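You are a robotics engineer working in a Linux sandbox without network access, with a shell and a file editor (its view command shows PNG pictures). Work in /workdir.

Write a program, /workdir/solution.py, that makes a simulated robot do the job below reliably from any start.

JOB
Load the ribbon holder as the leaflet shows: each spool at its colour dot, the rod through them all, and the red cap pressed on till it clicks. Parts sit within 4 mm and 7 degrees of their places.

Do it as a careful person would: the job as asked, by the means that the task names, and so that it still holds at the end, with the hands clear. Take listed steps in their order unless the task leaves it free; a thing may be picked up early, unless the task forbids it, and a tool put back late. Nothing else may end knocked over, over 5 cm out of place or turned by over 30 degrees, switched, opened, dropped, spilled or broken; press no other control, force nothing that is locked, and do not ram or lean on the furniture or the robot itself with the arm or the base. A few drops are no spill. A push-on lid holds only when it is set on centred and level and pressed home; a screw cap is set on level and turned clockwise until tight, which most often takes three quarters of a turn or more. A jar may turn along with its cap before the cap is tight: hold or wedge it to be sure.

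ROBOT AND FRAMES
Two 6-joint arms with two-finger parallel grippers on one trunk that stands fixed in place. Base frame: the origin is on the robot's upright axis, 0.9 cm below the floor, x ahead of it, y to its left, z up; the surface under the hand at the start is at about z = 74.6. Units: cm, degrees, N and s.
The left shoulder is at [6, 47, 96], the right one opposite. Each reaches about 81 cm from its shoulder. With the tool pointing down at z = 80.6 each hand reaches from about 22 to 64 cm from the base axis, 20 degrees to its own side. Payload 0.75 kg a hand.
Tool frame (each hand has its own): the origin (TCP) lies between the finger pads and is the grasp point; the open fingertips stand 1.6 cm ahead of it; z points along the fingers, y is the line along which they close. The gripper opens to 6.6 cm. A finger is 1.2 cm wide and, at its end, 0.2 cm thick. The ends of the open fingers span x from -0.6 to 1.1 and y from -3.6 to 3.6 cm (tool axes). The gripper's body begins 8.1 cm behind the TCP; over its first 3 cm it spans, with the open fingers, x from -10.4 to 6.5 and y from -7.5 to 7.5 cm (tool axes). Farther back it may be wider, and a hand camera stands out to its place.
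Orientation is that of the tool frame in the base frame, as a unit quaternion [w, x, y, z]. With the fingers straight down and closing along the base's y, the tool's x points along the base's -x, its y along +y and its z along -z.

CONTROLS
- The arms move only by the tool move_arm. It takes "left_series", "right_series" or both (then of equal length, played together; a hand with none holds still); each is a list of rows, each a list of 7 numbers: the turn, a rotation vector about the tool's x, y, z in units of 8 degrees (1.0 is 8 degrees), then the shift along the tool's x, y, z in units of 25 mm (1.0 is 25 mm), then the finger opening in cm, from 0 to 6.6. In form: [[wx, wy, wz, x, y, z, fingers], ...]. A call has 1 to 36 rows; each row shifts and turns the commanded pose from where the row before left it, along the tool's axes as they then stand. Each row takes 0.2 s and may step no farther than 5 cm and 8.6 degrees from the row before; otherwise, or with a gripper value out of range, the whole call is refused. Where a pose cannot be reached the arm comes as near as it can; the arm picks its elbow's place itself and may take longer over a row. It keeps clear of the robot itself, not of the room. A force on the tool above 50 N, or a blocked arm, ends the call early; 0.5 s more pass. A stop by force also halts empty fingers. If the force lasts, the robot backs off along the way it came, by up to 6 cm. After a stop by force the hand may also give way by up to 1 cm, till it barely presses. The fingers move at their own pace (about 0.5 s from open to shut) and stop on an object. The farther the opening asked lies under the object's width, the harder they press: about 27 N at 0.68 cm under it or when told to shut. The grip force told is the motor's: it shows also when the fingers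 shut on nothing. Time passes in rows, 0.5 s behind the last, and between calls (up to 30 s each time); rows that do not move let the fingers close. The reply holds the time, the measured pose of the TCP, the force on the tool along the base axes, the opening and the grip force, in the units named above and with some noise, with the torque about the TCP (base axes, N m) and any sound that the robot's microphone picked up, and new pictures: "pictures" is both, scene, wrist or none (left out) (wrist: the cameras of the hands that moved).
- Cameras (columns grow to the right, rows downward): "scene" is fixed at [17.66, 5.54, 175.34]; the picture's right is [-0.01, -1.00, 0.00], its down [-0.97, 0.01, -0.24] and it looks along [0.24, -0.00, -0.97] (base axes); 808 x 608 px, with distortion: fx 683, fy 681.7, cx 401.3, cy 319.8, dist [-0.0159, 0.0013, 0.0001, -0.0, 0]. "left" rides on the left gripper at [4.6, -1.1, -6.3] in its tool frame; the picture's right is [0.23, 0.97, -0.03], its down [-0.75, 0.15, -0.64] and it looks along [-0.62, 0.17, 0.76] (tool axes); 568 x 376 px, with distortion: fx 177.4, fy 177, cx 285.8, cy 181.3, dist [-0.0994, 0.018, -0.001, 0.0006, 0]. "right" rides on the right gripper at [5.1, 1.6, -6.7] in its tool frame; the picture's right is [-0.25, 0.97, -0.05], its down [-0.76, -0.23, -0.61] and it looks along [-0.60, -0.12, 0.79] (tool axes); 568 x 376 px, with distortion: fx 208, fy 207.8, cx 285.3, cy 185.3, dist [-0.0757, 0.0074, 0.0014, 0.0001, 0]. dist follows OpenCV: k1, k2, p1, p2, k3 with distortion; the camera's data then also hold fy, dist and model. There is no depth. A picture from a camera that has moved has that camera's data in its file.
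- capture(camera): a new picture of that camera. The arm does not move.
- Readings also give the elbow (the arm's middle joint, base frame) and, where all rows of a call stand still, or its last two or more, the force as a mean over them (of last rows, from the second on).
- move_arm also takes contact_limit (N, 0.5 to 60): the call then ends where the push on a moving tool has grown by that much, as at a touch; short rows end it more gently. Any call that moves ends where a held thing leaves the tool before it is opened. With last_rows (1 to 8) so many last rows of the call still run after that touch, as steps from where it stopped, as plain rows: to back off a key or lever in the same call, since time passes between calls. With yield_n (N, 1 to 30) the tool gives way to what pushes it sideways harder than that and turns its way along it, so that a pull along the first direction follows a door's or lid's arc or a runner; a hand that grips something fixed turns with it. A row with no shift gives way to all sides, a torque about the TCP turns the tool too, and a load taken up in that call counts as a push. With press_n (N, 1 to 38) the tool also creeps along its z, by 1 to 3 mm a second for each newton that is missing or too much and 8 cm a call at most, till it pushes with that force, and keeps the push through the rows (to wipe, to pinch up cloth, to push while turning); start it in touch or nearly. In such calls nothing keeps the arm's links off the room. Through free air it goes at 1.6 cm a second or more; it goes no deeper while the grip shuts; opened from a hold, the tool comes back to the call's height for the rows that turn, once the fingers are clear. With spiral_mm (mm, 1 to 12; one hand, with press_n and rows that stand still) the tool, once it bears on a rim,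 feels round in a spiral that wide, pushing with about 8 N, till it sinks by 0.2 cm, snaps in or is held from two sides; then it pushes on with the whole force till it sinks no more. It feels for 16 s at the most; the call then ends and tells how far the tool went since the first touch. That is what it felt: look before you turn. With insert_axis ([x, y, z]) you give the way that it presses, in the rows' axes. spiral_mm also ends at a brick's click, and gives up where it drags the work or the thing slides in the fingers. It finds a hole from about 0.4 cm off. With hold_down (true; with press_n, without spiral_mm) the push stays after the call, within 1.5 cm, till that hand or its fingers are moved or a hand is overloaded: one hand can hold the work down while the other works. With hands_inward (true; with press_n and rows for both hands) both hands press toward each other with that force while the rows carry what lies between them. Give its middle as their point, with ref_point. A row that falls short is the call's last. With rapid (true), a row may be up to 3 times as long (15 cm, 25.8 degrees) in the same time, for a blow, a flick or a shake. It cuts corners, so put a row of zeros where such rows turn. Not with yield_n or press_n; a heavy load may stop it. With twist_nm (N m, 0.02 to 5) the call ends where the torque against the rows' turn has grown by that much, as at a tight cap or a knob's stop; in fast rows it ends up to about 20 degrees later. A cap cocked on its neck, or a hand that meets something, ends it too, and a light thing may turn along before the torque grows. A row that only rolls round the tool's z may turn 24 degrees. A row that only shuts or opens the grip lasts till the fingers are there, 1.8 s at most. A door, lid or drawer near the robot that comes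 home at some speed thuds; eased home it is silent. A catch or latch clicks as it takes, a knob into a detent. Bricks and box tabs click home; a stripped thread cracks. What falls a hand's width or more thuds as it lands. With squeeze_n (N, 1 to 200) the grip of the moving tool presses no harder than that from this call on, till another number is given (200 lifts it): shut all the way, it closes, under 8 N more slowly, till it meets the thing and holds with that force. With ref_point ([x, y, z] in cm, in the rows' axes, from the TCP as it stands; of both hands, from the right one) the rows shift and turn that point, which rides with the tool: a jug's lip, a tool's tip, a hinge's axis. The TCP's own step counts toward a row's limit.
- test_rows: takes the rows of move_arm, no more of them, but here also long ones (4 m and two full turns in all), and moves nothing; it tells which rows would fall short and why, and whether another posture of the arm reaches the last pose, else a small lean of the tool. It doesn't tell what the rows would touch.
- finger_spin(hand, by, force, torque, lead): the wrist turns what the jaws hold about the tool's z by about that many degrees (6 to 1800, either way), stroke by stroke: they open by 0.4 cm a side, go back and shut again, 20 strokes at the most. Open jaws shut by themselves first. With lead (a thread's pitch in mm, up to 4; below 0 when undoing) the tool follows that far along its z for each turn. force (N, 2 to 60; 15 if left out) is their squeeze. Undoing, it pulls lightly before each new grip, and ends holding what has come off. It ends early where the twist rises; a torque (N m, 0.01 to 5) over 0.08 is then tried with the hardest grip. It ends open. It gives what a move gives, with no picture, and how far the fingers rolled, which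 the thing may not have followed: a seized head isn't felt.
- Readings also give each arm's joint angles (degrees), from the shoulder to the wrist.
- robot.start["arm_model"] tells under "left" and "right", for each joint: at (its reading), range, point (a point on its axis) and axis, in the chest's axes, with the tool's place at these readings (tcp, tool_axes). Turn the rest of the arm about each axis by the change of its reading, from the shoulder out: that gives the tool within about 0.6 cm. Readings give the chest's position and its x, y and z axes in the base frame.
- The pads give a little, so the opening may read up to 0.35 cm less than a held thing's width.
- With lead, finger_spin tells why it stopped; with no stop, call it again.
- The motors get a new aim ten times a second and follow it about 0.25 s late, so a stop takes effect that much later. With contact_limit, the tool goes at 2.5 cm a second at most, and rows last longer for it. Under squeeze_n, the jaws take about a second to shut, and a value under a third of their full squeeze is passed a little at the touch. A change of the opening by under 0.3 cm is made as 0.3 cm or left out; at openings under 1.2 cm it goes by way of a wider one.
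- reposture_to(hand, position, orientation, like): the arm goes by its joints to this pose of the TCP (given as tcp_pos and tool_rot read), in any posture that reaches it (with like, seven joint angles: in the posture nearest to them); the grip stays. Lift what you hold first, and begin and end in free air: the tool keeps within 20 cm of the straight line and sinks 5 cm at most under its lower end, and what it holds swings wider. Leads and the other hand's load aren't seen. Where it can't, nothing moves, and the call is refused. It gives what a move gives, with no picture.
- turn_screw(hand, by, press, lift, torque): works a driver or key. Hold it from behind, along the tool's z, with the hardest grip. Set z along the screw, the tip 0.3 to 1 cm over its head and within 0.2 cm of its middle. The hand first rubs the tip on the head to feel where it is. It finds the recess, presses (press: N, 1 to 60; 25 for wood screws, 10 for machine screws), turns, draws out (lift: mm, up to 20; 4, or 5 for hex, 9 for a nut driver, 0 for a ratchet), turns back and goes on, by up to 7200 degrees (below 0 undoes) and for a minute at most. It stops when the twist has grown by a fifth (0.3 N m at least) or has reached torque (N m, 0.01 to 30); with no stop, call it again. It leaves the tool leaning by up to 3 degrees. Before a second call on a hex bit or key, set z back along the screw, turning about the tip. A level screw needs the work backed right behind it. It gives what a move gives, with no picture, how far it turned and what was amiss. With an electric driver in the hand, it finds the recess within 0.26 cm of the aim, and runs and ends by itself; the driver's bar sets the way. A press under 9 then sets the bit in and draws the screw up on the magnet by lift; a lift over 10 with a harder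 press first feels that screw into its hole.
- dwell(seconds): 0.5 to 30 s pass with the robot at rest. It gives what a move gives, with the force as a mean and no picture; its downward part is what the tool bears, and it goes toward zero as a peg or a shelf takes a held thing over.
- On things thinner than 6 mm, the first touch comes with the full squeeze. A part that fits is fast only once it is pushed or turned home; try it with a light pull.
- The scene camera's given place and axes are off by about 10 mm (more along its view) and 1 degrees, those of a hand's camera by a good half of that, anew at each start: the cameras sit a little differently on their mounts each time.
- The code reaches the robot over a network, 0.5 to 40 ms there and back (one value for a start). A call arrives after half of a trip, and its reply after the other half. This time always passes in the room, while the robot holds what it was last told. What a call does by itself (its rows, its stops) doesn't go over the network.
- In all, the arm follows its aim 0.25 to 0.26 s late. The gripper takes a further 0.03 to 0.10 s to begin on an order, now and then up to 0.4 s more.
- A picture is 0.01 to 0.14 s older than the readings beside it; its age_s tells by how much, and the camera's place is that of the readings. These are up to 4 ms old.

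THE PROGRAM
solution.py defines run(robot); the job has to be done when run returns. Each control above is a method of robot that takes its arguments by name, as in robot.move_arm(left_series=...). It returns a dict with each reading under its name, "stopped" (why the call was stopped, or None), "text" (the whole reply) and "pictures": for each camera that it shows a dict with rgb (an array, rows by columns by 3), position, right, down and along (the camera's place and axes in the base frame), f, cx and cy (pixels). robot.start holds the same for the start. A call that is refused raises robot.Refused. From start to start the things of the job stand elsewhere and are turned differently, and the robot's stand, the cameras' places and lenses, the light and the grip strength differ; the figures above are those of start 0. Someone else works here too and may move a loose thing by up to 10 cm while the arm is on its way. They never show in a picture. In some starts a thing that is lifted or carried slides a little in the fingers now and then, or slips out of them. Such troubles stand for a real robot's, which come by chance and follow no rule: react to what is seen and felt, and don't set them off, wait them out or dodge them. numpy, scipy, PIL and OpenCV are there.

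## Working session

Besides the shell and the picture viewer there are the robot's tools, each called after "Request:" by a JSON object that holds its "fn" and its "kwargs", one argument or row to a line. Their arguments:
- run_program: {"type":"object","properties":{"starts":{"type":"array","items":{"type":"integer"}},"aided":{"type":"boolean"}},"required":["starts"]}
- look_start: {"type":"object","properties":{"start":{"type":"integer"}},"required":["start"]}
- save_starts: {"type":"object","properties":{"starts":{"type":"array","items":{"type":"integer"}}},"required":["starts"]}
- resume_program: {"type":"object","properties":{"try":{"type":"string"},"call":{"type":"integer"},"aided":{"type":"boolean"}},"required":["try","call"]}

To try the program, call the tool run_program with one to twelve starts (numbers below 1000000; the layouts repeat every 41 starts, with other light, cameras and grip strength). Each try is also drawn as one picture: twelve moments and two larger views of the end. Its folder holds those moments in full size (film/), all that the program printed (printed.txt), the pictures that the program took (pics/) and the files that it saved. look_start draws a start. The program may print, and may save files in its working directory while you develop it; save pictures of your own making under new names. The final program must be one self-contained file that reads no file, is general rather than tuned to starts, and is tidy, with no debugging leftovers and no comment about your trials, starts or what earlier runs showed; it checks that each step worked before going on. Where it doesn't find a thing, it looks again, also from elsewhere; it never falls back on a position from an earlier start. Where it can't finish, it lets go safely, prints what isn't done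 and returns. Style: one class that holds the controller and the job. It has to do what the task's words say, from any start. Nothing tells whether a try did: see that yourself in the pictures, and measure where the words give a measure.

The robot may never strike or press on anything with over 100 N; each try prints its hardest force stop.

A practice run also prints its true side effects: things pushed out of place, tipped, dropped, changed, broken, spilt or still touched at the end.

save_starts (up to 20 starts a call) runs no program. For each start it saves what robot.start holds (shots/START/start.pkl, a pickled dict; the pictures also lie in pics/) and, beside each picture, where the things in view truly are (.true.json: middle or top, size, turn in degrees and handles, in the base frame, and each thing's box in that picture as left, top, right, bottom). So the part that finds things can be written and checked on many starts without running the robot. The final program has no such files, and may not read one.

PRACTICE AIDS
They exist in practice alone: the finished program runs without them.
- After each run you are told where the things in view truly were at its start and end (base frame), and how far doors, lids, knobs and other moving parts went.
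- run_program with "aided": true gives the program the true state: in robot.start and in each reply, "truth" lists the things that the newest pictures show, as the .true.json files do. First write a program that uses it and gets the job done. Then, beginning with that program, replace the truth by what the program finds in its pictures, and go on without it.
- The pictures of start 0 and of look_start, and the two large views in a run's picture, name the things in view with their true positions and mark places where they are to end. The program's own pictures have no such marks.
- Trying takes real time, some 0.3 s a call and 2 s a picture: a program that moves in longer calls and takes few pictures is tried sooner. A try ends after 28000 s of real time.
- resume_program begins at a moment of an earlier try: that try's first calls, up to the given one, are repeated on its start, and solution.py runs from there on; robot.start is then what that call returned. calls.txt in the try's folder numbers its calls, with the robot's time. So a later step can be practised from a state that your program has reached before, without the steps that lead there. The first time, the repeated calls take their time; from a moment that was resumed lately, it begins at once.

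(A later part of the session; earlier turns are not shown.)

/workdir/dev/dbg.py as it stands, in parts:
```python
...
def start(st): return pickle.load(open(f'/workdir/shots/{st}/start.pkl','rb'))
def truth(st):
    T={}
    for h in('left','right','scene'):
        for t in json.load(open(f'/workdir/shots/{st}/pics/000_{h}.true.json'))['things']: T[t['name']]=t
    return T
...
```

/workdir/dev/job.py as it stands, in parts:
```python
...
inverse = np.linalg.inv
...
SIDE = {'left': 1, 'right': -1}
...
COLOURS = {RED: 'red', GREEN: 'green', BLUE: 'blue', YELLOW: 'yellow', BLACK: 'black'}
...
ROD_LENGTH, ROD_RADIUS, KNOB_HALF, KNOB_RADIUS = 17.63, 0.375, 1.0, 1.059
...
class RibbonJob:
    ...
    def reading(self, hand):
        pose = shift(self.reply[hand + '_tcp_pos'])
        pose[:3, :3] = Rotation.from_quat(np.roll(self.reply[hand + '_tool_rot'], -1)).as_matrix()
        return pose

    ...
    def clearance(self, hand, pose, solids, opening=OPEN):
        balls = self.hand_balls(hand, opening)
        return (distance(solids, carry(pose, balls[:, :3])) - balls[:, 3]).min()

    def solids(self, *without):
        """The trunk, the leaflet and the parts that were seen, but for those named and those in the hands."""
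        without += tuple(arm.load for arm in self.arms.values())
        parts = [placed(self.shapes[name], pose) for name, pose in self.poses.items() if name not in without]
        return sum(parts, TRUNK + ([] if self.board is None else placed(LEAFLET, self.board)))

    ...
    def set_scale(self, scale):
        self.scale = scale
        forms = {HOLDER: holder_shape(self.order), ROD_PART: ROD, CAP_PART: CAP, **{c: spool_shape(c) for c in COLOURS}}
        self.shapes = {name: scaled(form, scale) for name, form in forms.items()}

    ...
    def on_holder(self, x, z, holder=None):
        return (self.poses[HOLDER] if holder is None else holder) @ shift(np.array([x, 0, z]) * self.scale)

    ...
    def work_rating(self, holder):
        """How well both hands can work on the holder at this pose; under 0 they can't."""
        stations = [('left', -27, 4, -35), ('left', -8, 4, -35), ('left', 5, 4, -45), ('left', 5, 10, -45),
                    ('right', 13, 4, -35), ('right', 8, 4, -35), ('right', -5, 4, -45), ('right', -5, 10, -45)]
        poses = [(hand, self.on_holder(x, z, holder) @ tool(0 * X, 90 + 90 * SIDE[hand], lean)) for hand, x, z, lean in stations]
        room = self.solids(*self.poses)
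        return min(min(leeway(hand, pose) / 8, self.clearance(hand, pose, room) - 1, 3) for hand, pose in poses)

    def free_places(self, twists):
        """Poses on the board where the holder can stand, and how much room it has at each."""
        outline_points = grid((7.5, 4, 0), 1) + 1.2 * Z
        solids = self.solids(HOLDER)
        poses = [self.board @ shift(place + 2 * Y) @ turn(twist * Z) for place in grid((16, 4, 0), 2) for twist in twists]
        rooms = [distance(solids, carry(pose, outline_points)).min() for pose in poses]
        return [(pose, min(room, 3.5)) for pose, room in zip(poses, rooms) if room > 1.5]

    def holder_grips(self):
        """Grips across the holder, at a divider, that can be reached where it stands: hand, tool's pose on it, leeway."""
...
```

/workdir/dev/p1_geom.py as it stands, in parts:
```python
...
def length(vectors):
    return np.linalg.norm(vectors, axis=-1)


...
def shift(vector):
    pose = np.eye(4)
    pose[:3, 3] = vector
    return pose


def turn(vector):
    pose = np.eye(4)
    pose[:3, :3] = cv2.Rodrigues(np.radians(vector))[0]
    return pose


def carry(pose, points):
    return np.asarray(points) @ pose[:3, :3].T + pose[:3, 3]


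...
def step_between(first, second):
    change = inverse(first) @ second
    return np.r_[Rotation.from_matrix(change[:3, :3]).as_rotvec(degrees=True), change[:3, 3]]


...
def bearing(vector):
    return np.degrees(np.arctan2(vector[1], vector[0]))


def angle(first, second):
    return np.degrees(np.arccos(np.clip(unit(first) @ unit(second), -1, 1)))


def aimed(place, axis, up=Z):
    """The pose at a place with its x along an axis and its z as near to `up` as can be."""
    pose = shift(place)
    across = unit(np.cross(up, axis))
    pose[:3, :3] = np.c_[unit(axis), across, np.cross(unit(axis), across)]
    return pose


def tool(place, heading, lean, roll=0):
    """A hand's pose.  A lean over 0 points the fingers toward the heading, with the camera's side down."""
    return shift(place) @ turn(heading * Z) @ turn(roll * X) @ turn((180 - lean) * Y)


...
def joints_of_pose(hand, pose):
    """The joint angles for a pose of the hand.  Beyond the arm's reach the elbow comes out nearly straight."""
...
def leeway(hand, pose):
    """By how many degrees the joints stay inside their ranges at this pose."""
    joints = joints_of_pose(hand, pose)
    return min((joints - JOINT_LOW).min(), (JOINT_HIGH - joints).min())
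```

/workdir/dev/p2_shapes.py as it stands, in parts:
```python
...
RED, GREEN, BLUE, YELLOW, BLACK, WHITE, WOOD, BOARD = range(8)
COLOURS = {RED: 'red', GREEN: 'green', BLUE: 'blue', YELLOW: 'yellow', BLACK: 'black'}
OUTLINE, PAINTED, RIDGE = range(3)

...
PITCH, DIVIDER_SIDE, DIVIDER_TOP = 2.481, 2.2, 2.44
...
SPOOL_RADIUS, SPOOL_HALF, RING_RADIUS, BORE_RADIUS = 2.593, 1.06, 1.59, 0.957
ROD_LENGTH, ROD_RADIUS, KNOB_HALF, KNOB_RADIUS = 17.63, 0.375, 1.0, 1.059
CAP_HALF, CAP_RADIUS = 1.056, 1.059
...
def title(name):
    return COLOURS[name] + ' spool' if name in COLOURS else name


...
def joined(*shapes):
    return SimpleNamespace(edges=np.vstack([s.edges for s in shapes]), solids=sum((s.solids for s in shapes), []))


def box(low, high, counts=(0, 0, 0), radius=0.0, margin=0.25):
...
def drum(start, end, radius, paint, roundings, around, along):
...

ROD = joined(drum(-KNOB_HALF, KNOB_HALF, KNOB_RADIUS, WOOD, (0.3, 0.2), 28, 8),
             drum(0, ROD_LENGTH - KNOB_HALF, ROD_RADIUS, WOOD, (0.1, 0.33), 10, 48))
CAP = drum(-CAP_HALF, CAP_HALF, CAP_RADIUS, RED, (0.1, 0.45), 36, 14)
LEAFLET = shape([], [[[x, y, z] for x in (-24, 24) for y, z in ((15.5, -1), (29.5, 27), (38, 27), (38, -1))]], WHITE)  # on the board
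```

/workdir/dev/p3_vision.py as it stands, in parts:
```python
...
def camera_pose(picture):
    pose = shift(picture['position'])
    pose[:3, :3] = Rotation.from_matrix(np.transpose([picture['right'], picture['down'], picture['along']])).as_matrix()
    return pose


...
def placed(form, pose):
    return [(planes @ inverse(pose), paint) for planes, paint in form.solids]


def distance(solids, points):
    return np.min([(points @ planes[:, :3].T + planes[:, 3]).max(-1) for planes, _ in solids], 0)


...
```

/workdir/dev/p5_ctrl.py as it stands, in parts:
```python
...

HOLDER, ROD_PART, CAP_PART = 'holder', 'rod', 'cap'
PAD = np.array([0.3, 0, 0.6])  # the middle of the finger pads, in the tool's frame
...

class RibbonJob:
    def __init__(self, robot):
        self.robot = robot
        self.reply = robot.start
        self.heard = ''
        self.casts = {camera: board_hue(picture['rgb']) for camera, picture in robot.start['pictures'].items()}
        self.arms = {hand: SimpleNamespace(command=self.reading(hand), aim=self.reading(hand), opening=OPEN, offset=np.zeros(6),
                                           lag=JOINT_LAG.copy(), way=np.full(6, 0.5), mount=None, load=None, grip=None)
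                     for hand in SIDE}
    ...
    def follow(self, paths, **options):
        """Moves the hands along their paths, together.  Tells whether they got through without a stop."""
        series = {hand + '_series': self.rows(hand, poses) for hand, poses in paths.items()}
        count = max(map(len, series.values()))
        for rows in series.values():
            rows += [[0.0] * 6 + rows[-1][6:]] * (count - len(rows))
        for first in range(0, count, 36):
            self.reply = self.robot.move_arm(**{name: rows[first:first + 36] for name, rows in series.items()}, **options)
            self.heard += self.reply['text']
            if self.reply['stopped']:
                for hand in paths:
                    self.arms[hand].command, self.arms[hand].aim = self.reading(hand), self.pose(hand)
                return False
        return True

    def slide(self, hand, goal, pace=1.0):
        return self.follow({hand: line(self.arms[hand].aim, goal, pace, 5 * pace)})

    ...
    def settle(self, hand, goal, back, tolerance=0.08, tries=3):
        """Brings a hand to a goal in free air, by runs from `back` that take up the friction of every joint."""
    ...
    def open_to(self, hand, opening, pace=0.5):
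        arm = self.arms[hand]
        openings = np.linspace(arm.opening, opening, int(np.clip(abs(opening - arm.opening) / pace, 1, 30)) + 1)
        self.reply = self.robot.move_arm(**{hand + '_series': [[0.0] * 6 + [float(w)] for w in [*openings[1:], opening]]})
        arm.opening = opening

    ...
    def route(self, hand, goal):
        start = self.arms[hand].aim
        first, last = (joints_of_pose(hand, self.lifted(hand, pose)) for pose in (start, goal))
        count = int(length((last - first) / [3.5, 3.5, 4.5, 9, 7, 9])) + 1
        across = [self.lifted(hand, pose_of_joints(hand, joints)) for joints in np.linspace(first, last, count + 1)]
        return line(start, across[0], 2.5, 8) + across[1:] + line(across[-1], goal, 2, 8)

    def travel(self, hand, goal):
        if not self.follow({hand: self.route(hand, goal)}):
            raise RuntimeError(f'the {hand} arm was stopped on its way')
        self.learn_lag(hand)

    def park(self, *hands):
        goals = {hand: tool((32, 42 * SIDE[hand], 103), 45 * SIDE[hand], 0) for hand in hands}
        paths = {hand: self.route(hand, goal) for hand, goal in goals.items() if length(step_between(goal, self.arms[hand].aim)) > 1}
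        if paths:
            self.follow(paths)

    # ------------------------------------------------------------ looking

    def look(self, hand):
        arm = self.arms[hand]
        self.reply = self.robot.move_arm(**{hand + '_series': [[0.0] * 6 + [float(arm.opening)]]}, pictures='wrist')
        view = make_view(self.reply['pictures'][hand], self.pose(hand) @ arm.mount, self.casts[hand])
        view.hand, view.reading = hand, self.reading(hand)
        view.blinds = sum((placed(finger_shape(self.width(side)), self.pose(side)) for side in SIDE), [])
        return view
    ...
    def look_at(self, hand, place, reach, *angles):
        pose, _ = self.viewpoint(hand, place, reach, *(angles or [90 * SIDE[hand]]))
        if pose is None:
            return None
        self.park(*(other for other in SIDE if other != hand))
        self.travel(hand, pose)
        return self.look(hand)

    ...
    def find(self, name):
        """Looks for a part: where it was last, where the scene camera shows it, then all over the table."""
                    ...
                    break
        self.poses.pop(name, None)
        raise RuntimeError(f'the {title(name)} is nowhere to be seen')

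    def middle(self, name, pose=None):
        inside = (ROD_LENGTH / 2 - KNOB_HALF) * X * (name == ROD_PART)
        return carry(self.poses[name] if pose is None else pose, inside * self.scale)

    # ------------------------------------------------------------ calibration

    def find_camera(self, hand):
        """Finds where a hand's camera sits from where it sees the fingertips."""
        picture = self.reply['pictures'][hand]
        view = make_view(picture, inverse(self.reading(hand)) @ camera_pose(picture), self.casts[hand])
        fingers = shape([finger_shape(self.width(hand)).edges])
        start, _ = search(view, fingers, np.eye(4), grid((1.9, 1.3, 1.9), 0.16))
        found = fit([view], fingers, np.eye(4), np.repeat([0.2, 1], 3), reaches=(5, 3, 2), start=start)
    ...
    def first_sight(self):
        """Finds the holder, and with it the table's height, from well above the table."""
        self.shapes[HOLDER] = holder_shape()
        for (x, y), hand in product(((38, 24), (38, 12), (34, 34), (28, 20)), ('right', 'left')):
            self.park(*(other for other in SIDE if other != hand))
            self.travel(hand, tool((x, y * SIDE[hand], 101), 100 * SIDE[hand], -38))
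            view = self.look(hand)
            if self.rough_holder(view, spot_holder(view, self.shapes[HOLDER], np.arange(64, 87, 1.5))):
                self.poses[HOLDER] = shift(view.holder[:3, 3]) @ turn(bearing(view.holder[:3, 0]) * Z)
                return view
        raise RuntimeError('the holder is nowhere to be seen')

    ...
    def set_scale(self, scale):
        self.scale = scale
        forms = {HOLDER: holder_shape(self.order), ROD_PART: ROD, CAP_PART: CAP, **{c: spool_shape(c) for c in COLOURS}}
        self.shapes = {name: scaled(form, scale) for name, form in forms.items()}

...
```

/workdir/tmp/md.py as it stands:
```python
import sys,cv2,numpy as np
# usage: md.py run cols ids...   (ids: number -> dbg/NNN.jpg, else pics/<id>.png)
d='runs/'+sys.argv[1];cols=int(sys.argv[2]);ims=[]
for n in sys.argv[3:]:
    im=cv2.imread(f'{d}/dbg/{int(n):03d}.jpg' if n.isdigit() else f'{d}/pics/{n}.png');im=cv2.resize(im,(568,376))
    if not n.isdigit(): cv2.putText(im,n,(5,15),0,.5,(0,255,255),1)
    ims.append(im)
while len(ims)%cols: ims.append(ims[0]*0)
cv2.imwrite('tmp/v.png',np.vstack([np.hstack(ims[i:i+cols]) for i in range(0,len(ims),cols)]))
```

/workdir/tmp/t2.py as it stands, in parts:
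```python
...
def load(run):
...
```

```bash
cd /workdir && cat > dev/fake.py <<'EOF'
from dbg import *
class R: pass
def world(st):
    r=R();r.start=start(st);J=RibbonJob(r);T=truth(st)
    for h in SIDE: J.arms[h].mount=inverse(J.reading(h))@camera_pose(r.start['pictures'][h])
    b=T['blue project board'];sx=b['size'][0]/70/1.0175;sr=b['size'][1]/32/.992
    J.order=(0,1,2,3,4);J.set_scale(np.array([sx,sr,sr]))
    H=T['ribbon holder'];z=H['foot_top_z'][0]
    J.board=shift([*b['centre'][:2],z])@turn(b['yaw']*Z)
    J.poses['holder']=shift([*H['centre'][:2],z])@turn(H['yaw']*Z)
    for c,n in COLOURS.items():
        t=T.get(n+' ribbon spool')
        if t: J.poses[c]=aimed(np.array(t['centre']),Z,X)
    t=T.get('ribbon rod')
    if t: J.poses['rod']=shift(t['centre'])@turn((t['yaw']-90)*Z)@shift((KNOB_HALF-ROD_LENGTH/2)*sx*X)
    else: J.poses['rod']=J.board@shift([-16.8*sx,-10.2*sr,2.1])@shift((KNOB_HALF-ROD_LENGTH/2)*sx*X)
    t=T.get('rod end cap')
    if t: J.poses['cap']=shift(t['centre'])@turn((t['yaw']-90)*Z)
    else: J.poses['cap']=J.board@shift([8.1*sx,-10.75*sr,1.62])
    return J
EOF
cat > tmp/plan.py <<'EOF'
import sys;sys.path.insert(0,'dev')
from fake import *
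for st in range(40):
    J=world(st);h=J.poses['holder'];ob=step_between(J.board,h)
    fp=J.free_places([0]);rs=[J.work_rating(p) for p,_ in fp]
    g=J.holder_grips()
    print(st,'board',J.board[:3,3],round(bearing(J.board[:3,0])),'holder on board',ob[[3,4,2]],'rating',round(J.work_rating(h),1),'free',len(fp),'best',np.round(max(rs,default=-9),2),'grips',len(g),'spools',len([c for c in COLOURS if c in J.poses]))
EOF
OMP_NUM_THREADS=1 python tmp/plan.py
```

```text
0 board [47.  -0.8 75.2] -86 holder on board [   6.3    -3.05 -178.  ] rating -1.1 free 38 best 1.48 grips 7 spools 5
1 board [45.6 -8.3 80.8] -86 holder on board [  0.53   0.36 -20.  ] rating -0.5 free 67 best 2.56 grips 5 spools 5
2 board [51.6  3.4 75.6] -89 holder on board [ 4.28 -1.07  5.  ] rating 0.1 free 65 best 0.4 grips 2 spools 5
3 board [51.6 -4.1 69. ] -87 holder on board [  -1.95   -2.8  -172.  ] rating -1.7 free 40 best -0.52 grips 1 spools 5
4 board [35.7 -2.6 72. ] -88 holder on board [ 7.58  2.04 35.  ] rating -6.4 free 29 best 1.45 grips 9 spools 4
5 board [47.7 -6.9 70.4] -91 holder on board [   6.35    2.71 -108.  ] rating -9.7 free 43 best 0.44 grips 6 spools 5
6 board [48.5 -5.6 81.4] -85 holder on board [ -3.1    2.38 -88.  ] rating -8.7 free 59 best 1.89 grips 2 spools 5
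7 board [45.9 -2.5 78.2] -84 holder on board [   0.7    -2.89 -141.  ] rating -3.4 free 54 best 2.09 grips 10 spools 5
8 board [47.7  6.1 77.1] -86 holder on board [ -2.03  -1.86 163.  ] rating -1.4 free 49 best 1.48 grips 8 spools 5
9 board [53.7 -2.1 70.3] -90 holder on board [ 6.5 -1.9  6. ] rating -1.6 free 62 best -1.28 grips 3 spools 5
10 board [ 41.3 -19.3  72.9] -97 holder on board [4.85 1.5  8.  ] rating -1.3 free 26 best -1.25 grips 8 spools 5
11 board [ 40.1 -10.   70.3] -94 holder on board [   2.54   -1.93 -108.  ] rating -11.2 free 63 best 1.44 grips 8 spools 5
12 board [40.8  6.2 73.2] -86 holder on board [ -3.6   -2.76 179.  ] rating -1.2 free 23 best 1.67 grips 8 spools 5
13 board [45.   0.4 80.5] -89 holder on board [1.83 1.77 5.  ] rating 1.8 free 52 best 2.52 grips 4 spools 5
14 board [49.8 -6.6 77.5] -87 holder on board [  3.75  -1.1  -10.  ] rating -0.8 free 63 best 1.29 grips 5 spools 5
15 board [ 36.9 -14.8  72.6] -95 holder on board [  2.36  -0.6  -26.  ] rating -1.3 free 59 best 1.66 grips 4 spools 5
16 board [42.  -5.2 75. ] -88 holder on board [  0.45   4.19 -90.  ] rating -9.5 free 36 best 2.11 grips 5 spools 5
17 board [48.  -2.6 72.1] -47 holder on board [-1.82 -2.68  6.  ] rating -6.0 free 65 best -1.18 grips 4 spools 5
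18 board [51.7 -8.2 79.9] -84 holder on board [ -0.17  -5.41 -81.  ] rating -10.4 free 47 best 1.07 grips 5 spools 5
19 board [ 46.  -11.4  75.5] -96 holder on board [  4.11  -0.87 160.  ] rating -1.0 free 45 best 1.46 grips 7 spools 5
20 board [45.1  3.1 78.7] -96 holder on board [ 7.28  4.39 97.  ] rating -10.2 free 67 best 2.3 grips 3 spools 5
21 board [38.3 -2.4 74.9] -93 holder on board [ -5.74   2.5  -50.  ] rating -5.6 free 33 best 2.03 grips 11 spools 5
22 board [47.  -0.3 72.4] -91 holder on board [ 5.71 -0.5   4.  ] rating -0.7 free 51 best 1.05 grips 5 spools 5
23 board [47.8 -4.8 73.8] -88 holder on board [ -4.8    2.87 -14.  ] rating -0.9 free 30 best 1.11 grips 1 spools 5
24 board [34.2  4.9 69.6] -91 holder on board [ -0.51   0.39 -24.  ] rating -1.3 free 44 best 1.57 grips 8 spools 5
25 board [47.4 -6.8 74.4] -84 holder on board [ 0.97  2.51 96.  ] rating -11.3 free 51 best 1.43 grips 4 spools 5
26 board [ 39.5 -10.4  70.9] -83 holder on board [  1.57   1.32 104.  ] rating -9.5 free 44 best 1.33 grips 7 spools 5
27 board [44.3  7.5 76. ] -95 holder on board [5.56 1.89 4.  ] rating 1.2 free 52 best 2.01 grips 5 spools 5
28 board [42.2 -5.7 74.4] -95 holder on board [ -1.53  -3.15 -83.  ] rating -11.6 free 58 best 1.86 grips 10 spools 5
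29 board [44.8  3.5 74.9] -84 holder on board [-4.78  3.32 92.  ] rating -11.1 free 43 best 1.74 grips 6 spools 5
30 board [44.9 -1.2 74.3] -88 holder on board [-6.21  5.62 19.  ] rating -1.2 free 44 best 1.63 grips 3 spools 5
31 board [49.4  2.8 79.4] -90 holder on board [   5.    -2.6 -170. ] rating -1.3 free 75 best 1.4 grips 5 spools 5
32 board [44.6 -0.6 70.2] -87 holder on board [ -0.66  -1.17 160.  ] rating -1.6 free 30 best 1.11 grips 6 spools 5
33 board [38.  -7.3 70.4] -91 holder on board [ 3.01 -0.35  2.  ] rating -0.2 free 55 best 1.7 grips 8 spools 5
34 board [48.5 -7.7 78.5] -95 holder on board [-1.32 -4.43 96.  ] rating -5.4 free 53 best 1.4 grips 6 spools 5
35 board [40.1 -4.2 74.4] -96 holder on board [  4.36   5.39 107.  ] rating -10.4 free 15 best 1.3 grips 6 spools 5
36 board [49.   2.8 77.5] -86 holder on board [ -0.17   1.82 -92.  ] rating -9.0 free 15 best -0.82 grips 2 spools 5
37 board [40.5  6.3 70.2] -83 holder on board [   3.43    4.92 -101.  ] rating -9.5 free 49 best 1.15 grips 3 spools 5
38 board [43.2 -5.5 70.9] -92 holder on board [  5.44  -1.01 -26.  ] rating -1.5 free 33 best 1.4 grips 6 spools 5
39 board [45.1 -3.3 69.3] -90 holder on board [-7.1 -0.1 16. ] rating -1.2 free 40 best 0.79 grips 4 spools 5
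```

```bash
cd /workdir && cat > tmp/plan2.py <<'EOF'
import sys;sys.path.insert(0,'dev')
from fake import *
stations = [('left', -27, 4, -35), ('left', -8, 4, -35), ('left', 5, 4, -45), ('left', 5, 10, -45),
                    ('right', 13, 4, -35), ('right', 8, 4, -35), ('right', -5, 4, -45), ('right', -5, 10, -45)]
for st in map(int,sys.argv[1:]):
    J=world(st);fp=J.free_places([0]);rs=[J.work_rating(p) for p,_ in fp];H=fp[np.argmax(rs)][0]
    print(st,H[:3,3],step_between(J.board,H)[3:5]);room=J.solids(*J.poses)
    for hand,x,z,lean in stations:
        p=J.on_holder(x,z,H)@tool(0*X,90+90*SIDE[hand],lean)
        print('  ',hand,x,z,joints_of_pose(hand,p).round(),round(leeway(hand,p)),round(J.clearance(hand,p,room),1))
EOF
OMP_NUM_THREADS=1 python tmp/plan2.py 0 3 9 10 17 36 2
```

```text
0 [45.   -0.94 75.2 ] [ 0. -2.]
   left -27 4 [ 16.  29. 114.  58.  39.  63.] 25 13.0
   left -8 4 [37. 41. 88. 48. 35. 95.] 21 13.0
   left 5 4 [ 45.  56.  63.  52.  36. 102.] 12 12.8
   left 5 10 [ 45.  50.  63.  46.  40. 110.] 18 15.4
   right 13 4 [29. 40. 92. 49. 44. 80.] 28 13.0
   right 8 4 [34. 43. 85. 47. 43. 87.] 25 13.0
   right -5 4 [43. 55. 64. 55. 43. 93.] 13 12.8
   right -5 10 [ 43.  49.  64.  50.  46. 100.] 19 15.4
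3 [49.39 -0.21 69.  ] [-4. -2.]
   left -27 4 [ 13.  43. 101.  57.  41.  60.] 25 13.1
   left -8 4 [33. 54. 76. 48. 38. 90.] 14 13.1
   left 5 4 [ 41.  71.  45.  50.  41. 102.] -3 12.9
   left 5 10 [ 41.  63.  49.  47.  44. 107.] 5 15.6
   right 13 4 [27. 53. 78. 49. 44. 79.] 15 13.1
   right 8 4 [32. 57. 70. 46. 44. 88.] 11 13.1
   right -5 4 [41. 72. 42. 50. 47. 98.] -4 12.9
   right -5 10 [ 41.  64.  46.  47.  50. 102.] 4 15.6
9 [51.7 -0.1 70.3] [-2. -2.]
   left -27 4 [10. 46. 90. 49. 48. 64.] 22 13.0
   left -8 4 [31. 57. 67. 44. 45. 92.] 11 13.0
   left 5 4 [ 40.  78.  27.  44.  51. 109.] -10 12.8
   left 5 10 [ 40.  70.  33.  43.  53. 111.] -2 15.4
   right 13 4 [26. 53. 76. 47. 45. 83.] 15 13.0
   right 8 4 [31. 57. 67. 44. 45. 92.] 11 13.0
   right -5 4 [ 40.  77.  29.  45.  51. 108.] -9 12.8
   right -5 10 [ 40.  69.  34.  43.  53. 110.] -1 15.4
10 [ 46.77 -24.    72.9 ] [4. 6.]
   left -27 4 [36. 60. 56. 39. 53. 98.] 8 5.9
   left -8 4 [ 50.  77.  21.  29.  61. 124.] -9 5.9
   left 5 4 [ 56.  78.  21.  37.  51. 123.] -10 5.6
   left 5 10 [ 56.  74.  21.  35.  54. 126.] -6 8.3
   right 13 4 [ -2.  32. 114.  54.  45.  52.] 31 5.9
   right 8 4 [  5.  33. 112.  57.  42.  56.] 28 5.9
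   right -5 4 [ 19.  41. 103.  75.  41.  55.] 27 5.6
   right -5 10 [ 19.  32. 103.  67.  44.  66.] 30 8.3
17 [49.27 -6.89 72.1 ] [ 4. -2.]
   left -27 4 [  56.   28.  127. -152.   11.  -20.] -3 2.3
   left -8 4 [  53.   49.   80.  -12.   17. -164.] 3 13.1
   left 5 4 [  52.   77.   26.   -6.   32. -171.] -9 12.8
   left 5 10 [  52.   70.   29.   -6.   36. -172.] -4 15.5
   right 13 4 [21. 77. 21. 32. 96. 67.] -9 13.1
   right 8 4 [25. 77. 21. 33. 94. 71.] -9 13.1
   right -5 4 [34. 77. 27. 44. 87. 74.] -9 12.8
   right -5 10 [34. 69. 30. 44. 90. 77.] -1 15.5
36 [47.88 18.76 77.5 ] [-16.   0.]
   left -27 4 [-16.  29. 107.  41.  59.  52.] 39 18.1
   left -8 4 [ 12.  30. 105.  50.  46.  70.] 32 11.2
   left 5 4 [25. 39. 94. 65. 43. 71.] 29 11.0
   left 5 10 [25. 32. 93. 58. 47. 80.] 33 13.6
   right 13 4 [ 43.  69.  29.  30.  62. 120.] -1 11.2
   right 8 4 [ 47.  73.  21.  28.  64. 126.] -5 11.2
   right -5 4 [ 53.  75.  21.  35.  53. 126.] -7 11.0
   right -5 10 [ 53.  70.  21.  33.  57. 129.] -2 13.6
2 [49.67 -0.63 75.6 ] [ 4. -2.]
   left -27 4 [12. 36. 98. 48. 49. 69.] 32 13.1
   left -8 4 [33. 48. 74. 42. 45. 97.] 20 13.1
   left 5 4 [ 42.  65.  44.  45.  47. 108.] 3 12.9
   left 5 10 [ 42.  59.  43.  42.  52. 114.] 9 15.6
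   right 13 4 [26. 43. 83. 45. 47. 86.] 25 13.1
   right 8 4 [31. 47. 75. 42. 47. 94.] 21 13.1
   right -5 4 [ 40.  63.  48.  47.  48. 103.] 5 12.9
   right -5 10 [ 40.  57.  47.  44.  53. 109.] 11 15.6
```

```bash
cd /workdir && python -c "
import pickle
s=pickle.load(open('shots/0/start.pkl','rb'))
m=s['arm_model']['left']
print(m.keys())
for j in m.get('joints',[]): print(j)
"; for d in runs/003_start22 runs/004_start13 runs/005_start13; do ls $d/pics | grep png | tr '\n' ' '; echo; done; rm -f tmp/v.png; python tmp/md.py 006_start13 2 38 39 42 46
```

```text
dict_keys(['at', 'range', 'point', 'axis', 'slides', 'tcp', 'tool_axes'])
000_left.png 000_right.png 000_scene.png 001_left.png 002_left.png 003_left.png 005_left.png 006_left.png 007_right.png 007_scene.png 008_right.png 008_scene.png 009_right.png 009_scene.png 010_right.png 010_scene.png 011_right.png 011_scene.png 012_right.png 012_scene.png 013_right.png 013_scene.png 014_right.png 014_scene.png 015_right.png 015_scene.png 016_right.png 016_scene.png 017_right.png 017_scene.png 018_right.png 018_scene.png 056_right.png 056_scene.png 057_left.png 057_scene.png 058_left.png 058_scene.png 059_left.png 059_scene.png 060_left.png 060_scene.png 061_left.png 061_scene.png 062_left.png 062_scene.png 063_left.png 063_scene.png 064_left.png 064_scene.png 065_left.png 
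000_left.png 000_right.png 000_scene.png 001_left.png 001_scene.png 002_right.png 002_scene.png 003_left.png 004_left.png 006_left.png 007_left.png 008_left.png 010_left.png 012_left.png 017_left.png 025_left.png 033_left.png 041_left.png 049_left.png 057_left.png 065_left.png 073_left.png 081_left.png 089_left.png 097_left.png 105_left.png 111_left.png 111_scene.png 112_right.png 113_right.png 115_right.png 116_right.png 117_right.png 118_right.png 120_right.png 121_right.png 123_right.png 128_right.png 136_right.png 144_right.png 152_right.png 159_right.png 167_right.png 175_right.png 182_right.png 190_right.png 198_right.png 205_right.png 213_right.png 218_right.png 218_scene.png 
000_left.png 000_right.png 000_scene.png 001_left.png 001_scene.png 002_right.png 002_scene.png 004_left.png 005_left.png 007_left.png 008_left.png 009_left.png 010_left.png 012_left.png 013_left.png 014_left.png 016_left.png 017_left.png 018_left.png 020_left.png 022_left.png 024_left.png 025_left.png 026_left.png 028_left.png 029_left.png 092_left.png 093_left.png 095_left.png 095_scene.png 097_right.png 098_right.png 100_right.png 101_right.png 102_right.png 103_right.png 105_right.png 106_right.png 107_right.png 108_right.png 111_right.png 112_right.png 113_right.png 115_right.png 117_right.png 118_right.png 177_right.png 179_right.png 180_right.png 182_right.png 182_scene.png 
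```

View /workdir/tmp/v.png

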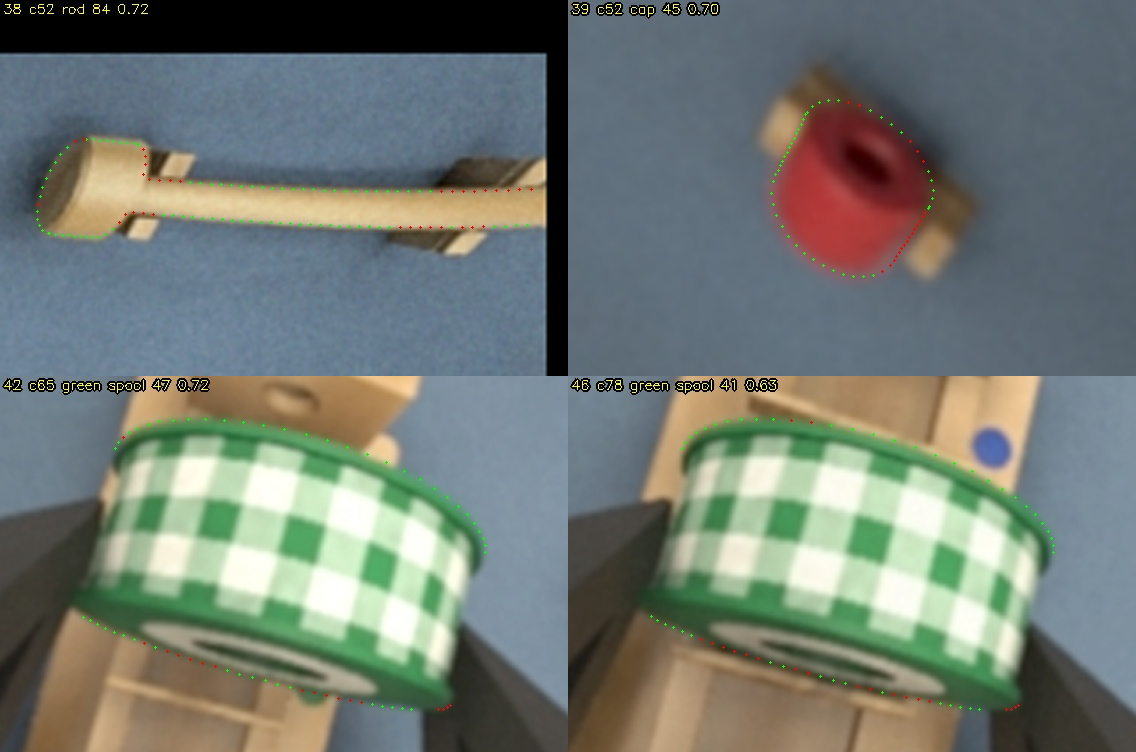

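```bash
cd /workdir && python -c "
import pickle
s=pickle.load(open('shots/0/start.pkl','rb'))
print(s['arm_model']['left']['range'])
"; grep -n "held_spool" -A2 runs/006_start13/printed.txt | grep "spool [0-9]" | cut -c1-170 | tail -8; ls runs/006_start13/pics | grep png | tr '\n' ' '
```

```text
[[-175.0, 175.0], [-104.0, 70.0], [0.0, 0.0], [2.0, 178.0], [-175.0, 175.0], [-105.0, 126.0], [-175.0, 175.0]]
229-      fit 61 c121 red spool 57 0.83 at [47.09  3.02 90.13] ax -85.0/0.7 d [ 0.   -0.36 -0.04 -0.07 -0.07 -0.13] err [ 0.89 -0.48 -0.07] true yaw -175.0 tilt 89
235-      fit 63 c129 red spool 55 0.83 at [46.95  2.99 85.54] ax -84.8/-1.9 d [ 0.    0.9  -1.88 -0.12  0.01  0.04] err [ 0.85 -0.41 -0.26] true yaw -174.0 tilt 90
239-      fit 65 c134 red spool 55 0.83 at [47.24  2.92 86.  ] ax -84.6/-0.1 d [ 0.    0.26  0.04 -0.   -0.    0.  ] err [ 0.74 -0.38 -0.2 ] true yaw -174.0 tilt 88
243-      fit 67 c136 red spool 53 0.87 at [47.24  2.95 85.13] ax -84.5/2.0 d [-0.   -1.34  2.1   0.12  0.11  0.02] err [ 0.84 -0.45 -0.07] true yaw -174.0 tilt 88
261-      fit 70 c148 blue spool 60 0.86 at [47.82 -6.43 90.1 ] ax -84.5/-0.1 d [-0.   -0.3   0.43 -0.04 -0.1   0.12] err [ 0.72 -0.43 -0.1 ] true yaw -174.0 tilt 90
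267-      fit 72 c156 blue spool 39 1.00 at [48.21 -6.65 85.92] ax -84.9/-0.7 d [ 0.   -0.44 -0.42 -0.01  0.   -0.01] err [ 0.71 -0.45 -0.08] true yaw -174.0 tilt 90
271-      fit 74 c161 blue spool 39 0.97 at [48.17 -6.81 86.  ] ax -84.6/-0.8 d [ 0.   -0.01 -0.05 -0.   -0.01 -0.  ] err [ 0.67 -0.51 -0.1 ] true yaw -174.0 tilt 90
275-      fit 76 c163 blue spool 32 1.00 at [48.14 -6.92 84.43] ax -84.1/0.1 d [ 0.    0.56  0.45  0.04  0.04 -0.02] err [ 0.74 -0.52  0.03] true yaw -173.0 tilt 90
000_left.png 000_right.png 000_scene.png 003_scene.png 005_right.png 008_right.png 013_right.png 018_right.png 020_right.png 023_right.png 026_right.png 028_right.png 033_left.png 037_left.png 039_left.png 042_left.png 044_left.png 047_left.png 049_left.png 053_scene.png 055_right.png 058_right.png 062_left.png 065_left.png 069_right.png 071_right.png 074_right.png 078_left.png 088_left.png 097_left.png 102_left.png 105_left.png 108_left.png 110_left.png 118_left.png 127_left.png 133_left.png 135_left.png 139_left.png 143_right.png 145_right.png 152_right.png 160_right.png 166_right.png 168_right.png 171_right.png 174_right.png 181_right.png 190_right.png 196_right.png 198_right.png 201_right.png 
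```

```bash
cd /workdir && python - <<'EOF'
import re
p='dev/p5_ctrl.py';s=open(p).read()
old=s[:s.index('class RibbonJob:')]
new='''# ---------------------------------------------------------------- grips

def grip(place, heading, lean, width, between):
    """A way to hold a part: the tool's pose on it, with that place at `between` in the tool's frame."""
    return SimpleNamespace(pose=tool(place, heading, lean) @ shift(-np.array(between)), width=width)


SPOOL_GRIPS = {hand: grip(-0.4 * side * X, 90 + 90 * side, -45, 2 * SPOOL_RADIUS, (0.3, 0, 0.6)) for hand, side in SIDE.items()}
KNOB_GRIP = grip(0 * X, 180, -35, 2 * KNOB_RADIUS, (0.45, 0, 0.85))
CAP_GRIP = grip(-0.1 * X, 0, -35, 2 * CAP_RADIUS, (0.45, 0, 0.85))
# Grips for laying a part elsewhere, and how it lies on the board with its middle at the origin.
MOVING_GRIPS = {
    HOLDER: [grip((way * PITCH / 2 * np.sign(lean - 1), 0, 1.6), 90 - 90 * way, lean, 2 * DIVIDER_SIDE, (0.4, 0, 1.35))
             for way in (1, -1) for lean in (-35, -20, 0, 15)],
    ROD: [grip(4.6 * X, heading, lean, 2 * ROD_RADIUS, (0.4, 0, 1)) for heading in (0, 180) for lean in (-30, 0, 25)],
    CAP: [*(grip(0 * X, heading, 0, 2 * CAP_HALF, (0.35, 0, 0.75)) for heading in (90, -90)),
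          *(grip(0 * X, heading, -45, 2 * CAP_RADIUS, (0.45, 0, 0.85)) for heading in (0, 180))],
    **{colour: list(SPOOL_GRIPS.values()) for colour in COLOURS}}
LYING = {HOLDER: np.eye(4), ROD: shift((KNOB_HALF - ROD_LENGTH / 2, 0, KNOB_RADIUS)) @ turn(2.4 * Y), CAP: shift(CAP_RADIUS * Z),
         **{colour: aimed(SPOOL_HALF * Z, Z, X) for colour in COLOURS}}

# ---------------------------------------------------------------- the job

# How far each joint's command leads its reading after a move down and after a move up its range.
JOINT_LAG = np.array([[-0.3, -1.2, -0.25, -0.6, -0.9, -0.5], [0.3, 0.15, 0.7, 0.6, 0.0, 0.5]])
TRUNK = box((-30, -62, 70), (17, 62, 83.5)).solids


'''
s=s.replace(old,new)
s=s.replace('ROD_PART: ROD, CAP_PART: CAP','ROD_PART: ROD_SHAPE, CAP_PART: CAP_SHAPE').replace('ROD_PART','ROD').replace('CAP_PART','CAP')
s=s.replace('''"""Moves the hands along their paths, together.  Tells whether they got through without a stop."""''','''"""Moves the hands along their paths, together."""''')
s=s.replace('''                return False
        return True

    def slide(self, hand, goal, pace=1.0):
        return self.follow(''','''                raise RuntimeError(f'a move was stopped ({self.reply["stopped"]})')

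    def slide(self, hand, goal, pace=1.0):
        self.follow(''')
s=s.replace('''        if not self.follow({hand: self.route(hand, goal)}):
            raise RuntimeError(f'the {hand} arm was stopped on its way')
''','''        self.park(*(other for other in SIDE if other != hand))
        self.follow({hand: self.route(hand, goal)})
''')
s=s.replace('''    def park(self, *hands):
        goals = {hand: tool((32, 42 * SIDE[hand], 103), 45 * SIDE[hand], 0) for hand in hands}''','''    def park(self, *hands):
        """Takes those of these hands that are empty out of the way."""
        goals = {hand: tool((32, 42 * SIDE[hand], 103), 45 * SIDE[hand], 0) for hand in hands if self.arms[hand].load is None}''')
s=s.replace('''        self.park(*(other for other in SIDE if other != hand))
        self.travel(hand, pose)''','''        self.travel(hand, pose)''')
s=s.replace('''            self.park(*(other for other in SIDE if other != hand))
            self.travel(hand, tool(''','''            self.travel(hand, tool(''')
open(p,'w').write(s)
p='dev/p2_shapes.py';s=open(p).read()
s=s.replace('\nROD = joined(drum(-KNOB_HALF, KNOB_HALF, KNOB_RADIUS, WOOD, (0.3, 0.2), 28, 8),\n             drum','\nROD_SHAPE = joined(drum(-KNOB_HALF, KNOB_HALF, KNOB_RADIUS, WOOD, (0.3, 0.2), 28, 8),\n                   drum').replace('\nCAP = drum','\nCAP_SHAPE = drum')
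s=s.replace("OUTLINE, PAINTED, RIDGE = range(3)","HOLDER, ROD, CAP = 'holder', 'rod', 'cap'  # the spools go by their colours\nOUTLINE, PAINTED, RIDGE = range(3)")
open(p,'w').write(s)
# split p5 into motion / looking / calibration
s=open('dev/p5_ctrl.py').read()
a=s.index('    # ------------------------------------------------------------ looking');b=s.index('    # ------------------------------------------------------------ calibration')
open('dev/p5_ctrl.py','w').write(s[:a]);open('dev/p6_look.py','w').write(s[a:b]);open('dev/p7_calib.py','w').write(s[b:]+'\n')
import os;os.rename('dev/p6_job.py','tmp/old_job.py')
EOF
cat > dev/p8_grip.py <<'EOF'
    # ------------------------------------------------------------ picking up and putting down

    def holds(self, name, pose, hands, grips):
        """For each hand and grip that can hold a part at a pose: a rating, and the tool's pose at the best turn round the part."""
        if name != HOLDER:
            pose = aimed(pose[:3, 3], pose[:3, 0], Z if abs(pose[2, 0]) < 0.95 else X)
        solids, found = self.solids(name), {}
        for hand, (index, way), spin in product(hands, enumerate(grips), range(0, 1 if name == HOLDER else 360, 10)):
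            hold = pose @ turn(spin * X) @ way.pose
            if angle(hold[:3, 2], -Z) > 50 or abs(hold[2, 1]) > 0.19:
                continue
            path = [hold @ shift(-back * Z) for back in (0, 3, 6)]
            ease = min(leeway(hand, step) for step in [*path, shift(8 * Z) @ hold])
            if ease > 1:
                room = min(self.clearance(hand, step, solids, min(way.width + 1.6, OPEN)) for step in path)
                rating = min(ease / 8, room + 0.3, 1) + min(ease, 30) / 60 + min(room, 2) / 4 - 4 * abs(hold[2, 1]) - 1 - hold[2, 2]
                if room > -0.3 and rating > found.get((hand, index), [-np.inf])[0]:
                    found[hand, index] = rating, hold
        return found

    def pick(self, hand, name, way, hold):
        """Takes a part by a grip, at about the given pose of the tool, looking twice on the way."""
        arm, width = self.arms[hand], way.width * self.scale[1]
        self.poses[name], arm.opening = hold @ inverse(way.pose), OPEN
        self.travel(hand, hold @ shift(-6 * Z))
        hold = self.confirm(hand, name, 1.5) @ way.pose
        self.slide(hand, hold @ shift(-4.5 * Z))
        self.settle(hand, hold @ shift(-3 * Z), -1.5 * hold[:3, 2], 0.15)
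        hold = self.confirm(hand, name, 0.4) @ way.pose
        arm.opening = min(width + 1.6, OPEN)
        self.slide(hand, hold, 0.5)
        self.open_to(hand, max(width - 1.2, 0), 0.4)
        if not width - 0.5 < self.width(hand) < width + 0.3:
            self.doubted.add(name)
            raise RuntimeError(f'the fingers did not get the {title(name)}')
        arm.load, arm.grip, arm.source = name, inverse(self.pose(hand)) @ self.poses[name], hold
        arm.grip = aimed(arm.grip[:3, 3] * [1, 0, 1], arm.grip[:3, 0] * (abs(way.pose[0, 1]) - [1, 0, 1]) ** 2, arm.grip[:3, 2])

    def release(self, hand):
        """Opens the fingers and draws them back."""
        arm = self.arms[hand]
        if arm.load is not None:
            self.poses[arm.load] = self.pose(hand) @ arm.grip
        arm.load = None
        self.open_to(hand, min(self.width(hand) + 1.6, OPEN), 0.31)
        self.slide(hand, shift(3 * Z) @ arm.aim @ shift(-2 * Z))

    def put_down(self, hand, hold):
        self.slide(hand, shift(3 * Z) @ self.arms[hand].aim)
        self.travel(hand, shift(2 * Z) @ hold)
        self.slide(hand, shift(-0.25 * Z) @ hold, 0.4)
        self.release(hand)

    def in_way(self, name, pose):
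        """The other parts that lie too near for a part to be laid at a pose."""
        points = carry(pose, self.shapes[name].edges[::3, :3])
        return [other for other in self.poses if other != name and length(self.middle(other) - self.middle(name, pose)) < 20
                and distance(placed(self.shapes[other], self.poses[other]), points).min() < 1.6]

    def places(self, name, headings):
        """Poses in which a part can lie on the board, behind the rests of rod and cap; the nearest first."""
        poses = [shift(carry(self.board, place + 3 * Y)) @ turn(heading * Z) @ LYING[name]
                 for place in grid((24, 6, 0), 2) for heading in headings]
        poses = [pose for pose in poses if abs(carry(inverse(self.board) @ pose, self.shapes[name].edges[:, :3])[:, 1] - 3.5).max() < 10.5]
        return sorted(poses, key=lambda pose: length(self.middle(name, pose) - self.middle(name)))

    def relocate(self, name, goals):
        """Moves a part to the first of some poses that is free and that one grip reaches, too.  Tells whether there was one."""
        grips = MOVING_GRIPS[name]
        here = self.holds(name, self.poses[name], SIDE, grips)
        if not here:
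            raise RuntimeError(f'the {title(name)} is out of reach')
        for goal in goals:
            there = {} if self.in_way(name, goal) else self.holds(name, goal, SIDE, grips)
            if here.keys() & there.keys():
                hand, index = key = max(sorted(here.keys() & there.keys()), key=lambda key: min(here[key][0], there[key][0]))
                self.pick(hand, name, grips[index], here[key][1])
                self.put_down(hand, there[key][1])
                return True
        return False

    def fetch(self, name, hands, grips):
        """Takes a part by one of the grips, in one of the hands; if they can't get at it, it is laid where they can."""
        def rating(pose):
            return max((rating for rating, _ in self.holds(name, pose, hands, grips).values()), default=-np.inf)

        if name in self.doubted or name not in self.poses:
            self.find(name)
        if rating(self.poses[name]) < 0:
            self.relocate(name, (pose for pose in self.places(name, [bearing(self.poses[HOLDER][:3, 0])]) if rating(pose) > 1.2))
        holds = self.holds(name, self.poses[name], hands, grips)
        if not holds:
            raise RuntimeError(f'the {title(name)} cannot be gripped')
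        hand, index = max(holds, key=lambda key: holds[key][0])
        self.pick(hand, name, grips[index], holds[hand, index][1])
        return hand

EOF
```

```text
(no output)
```

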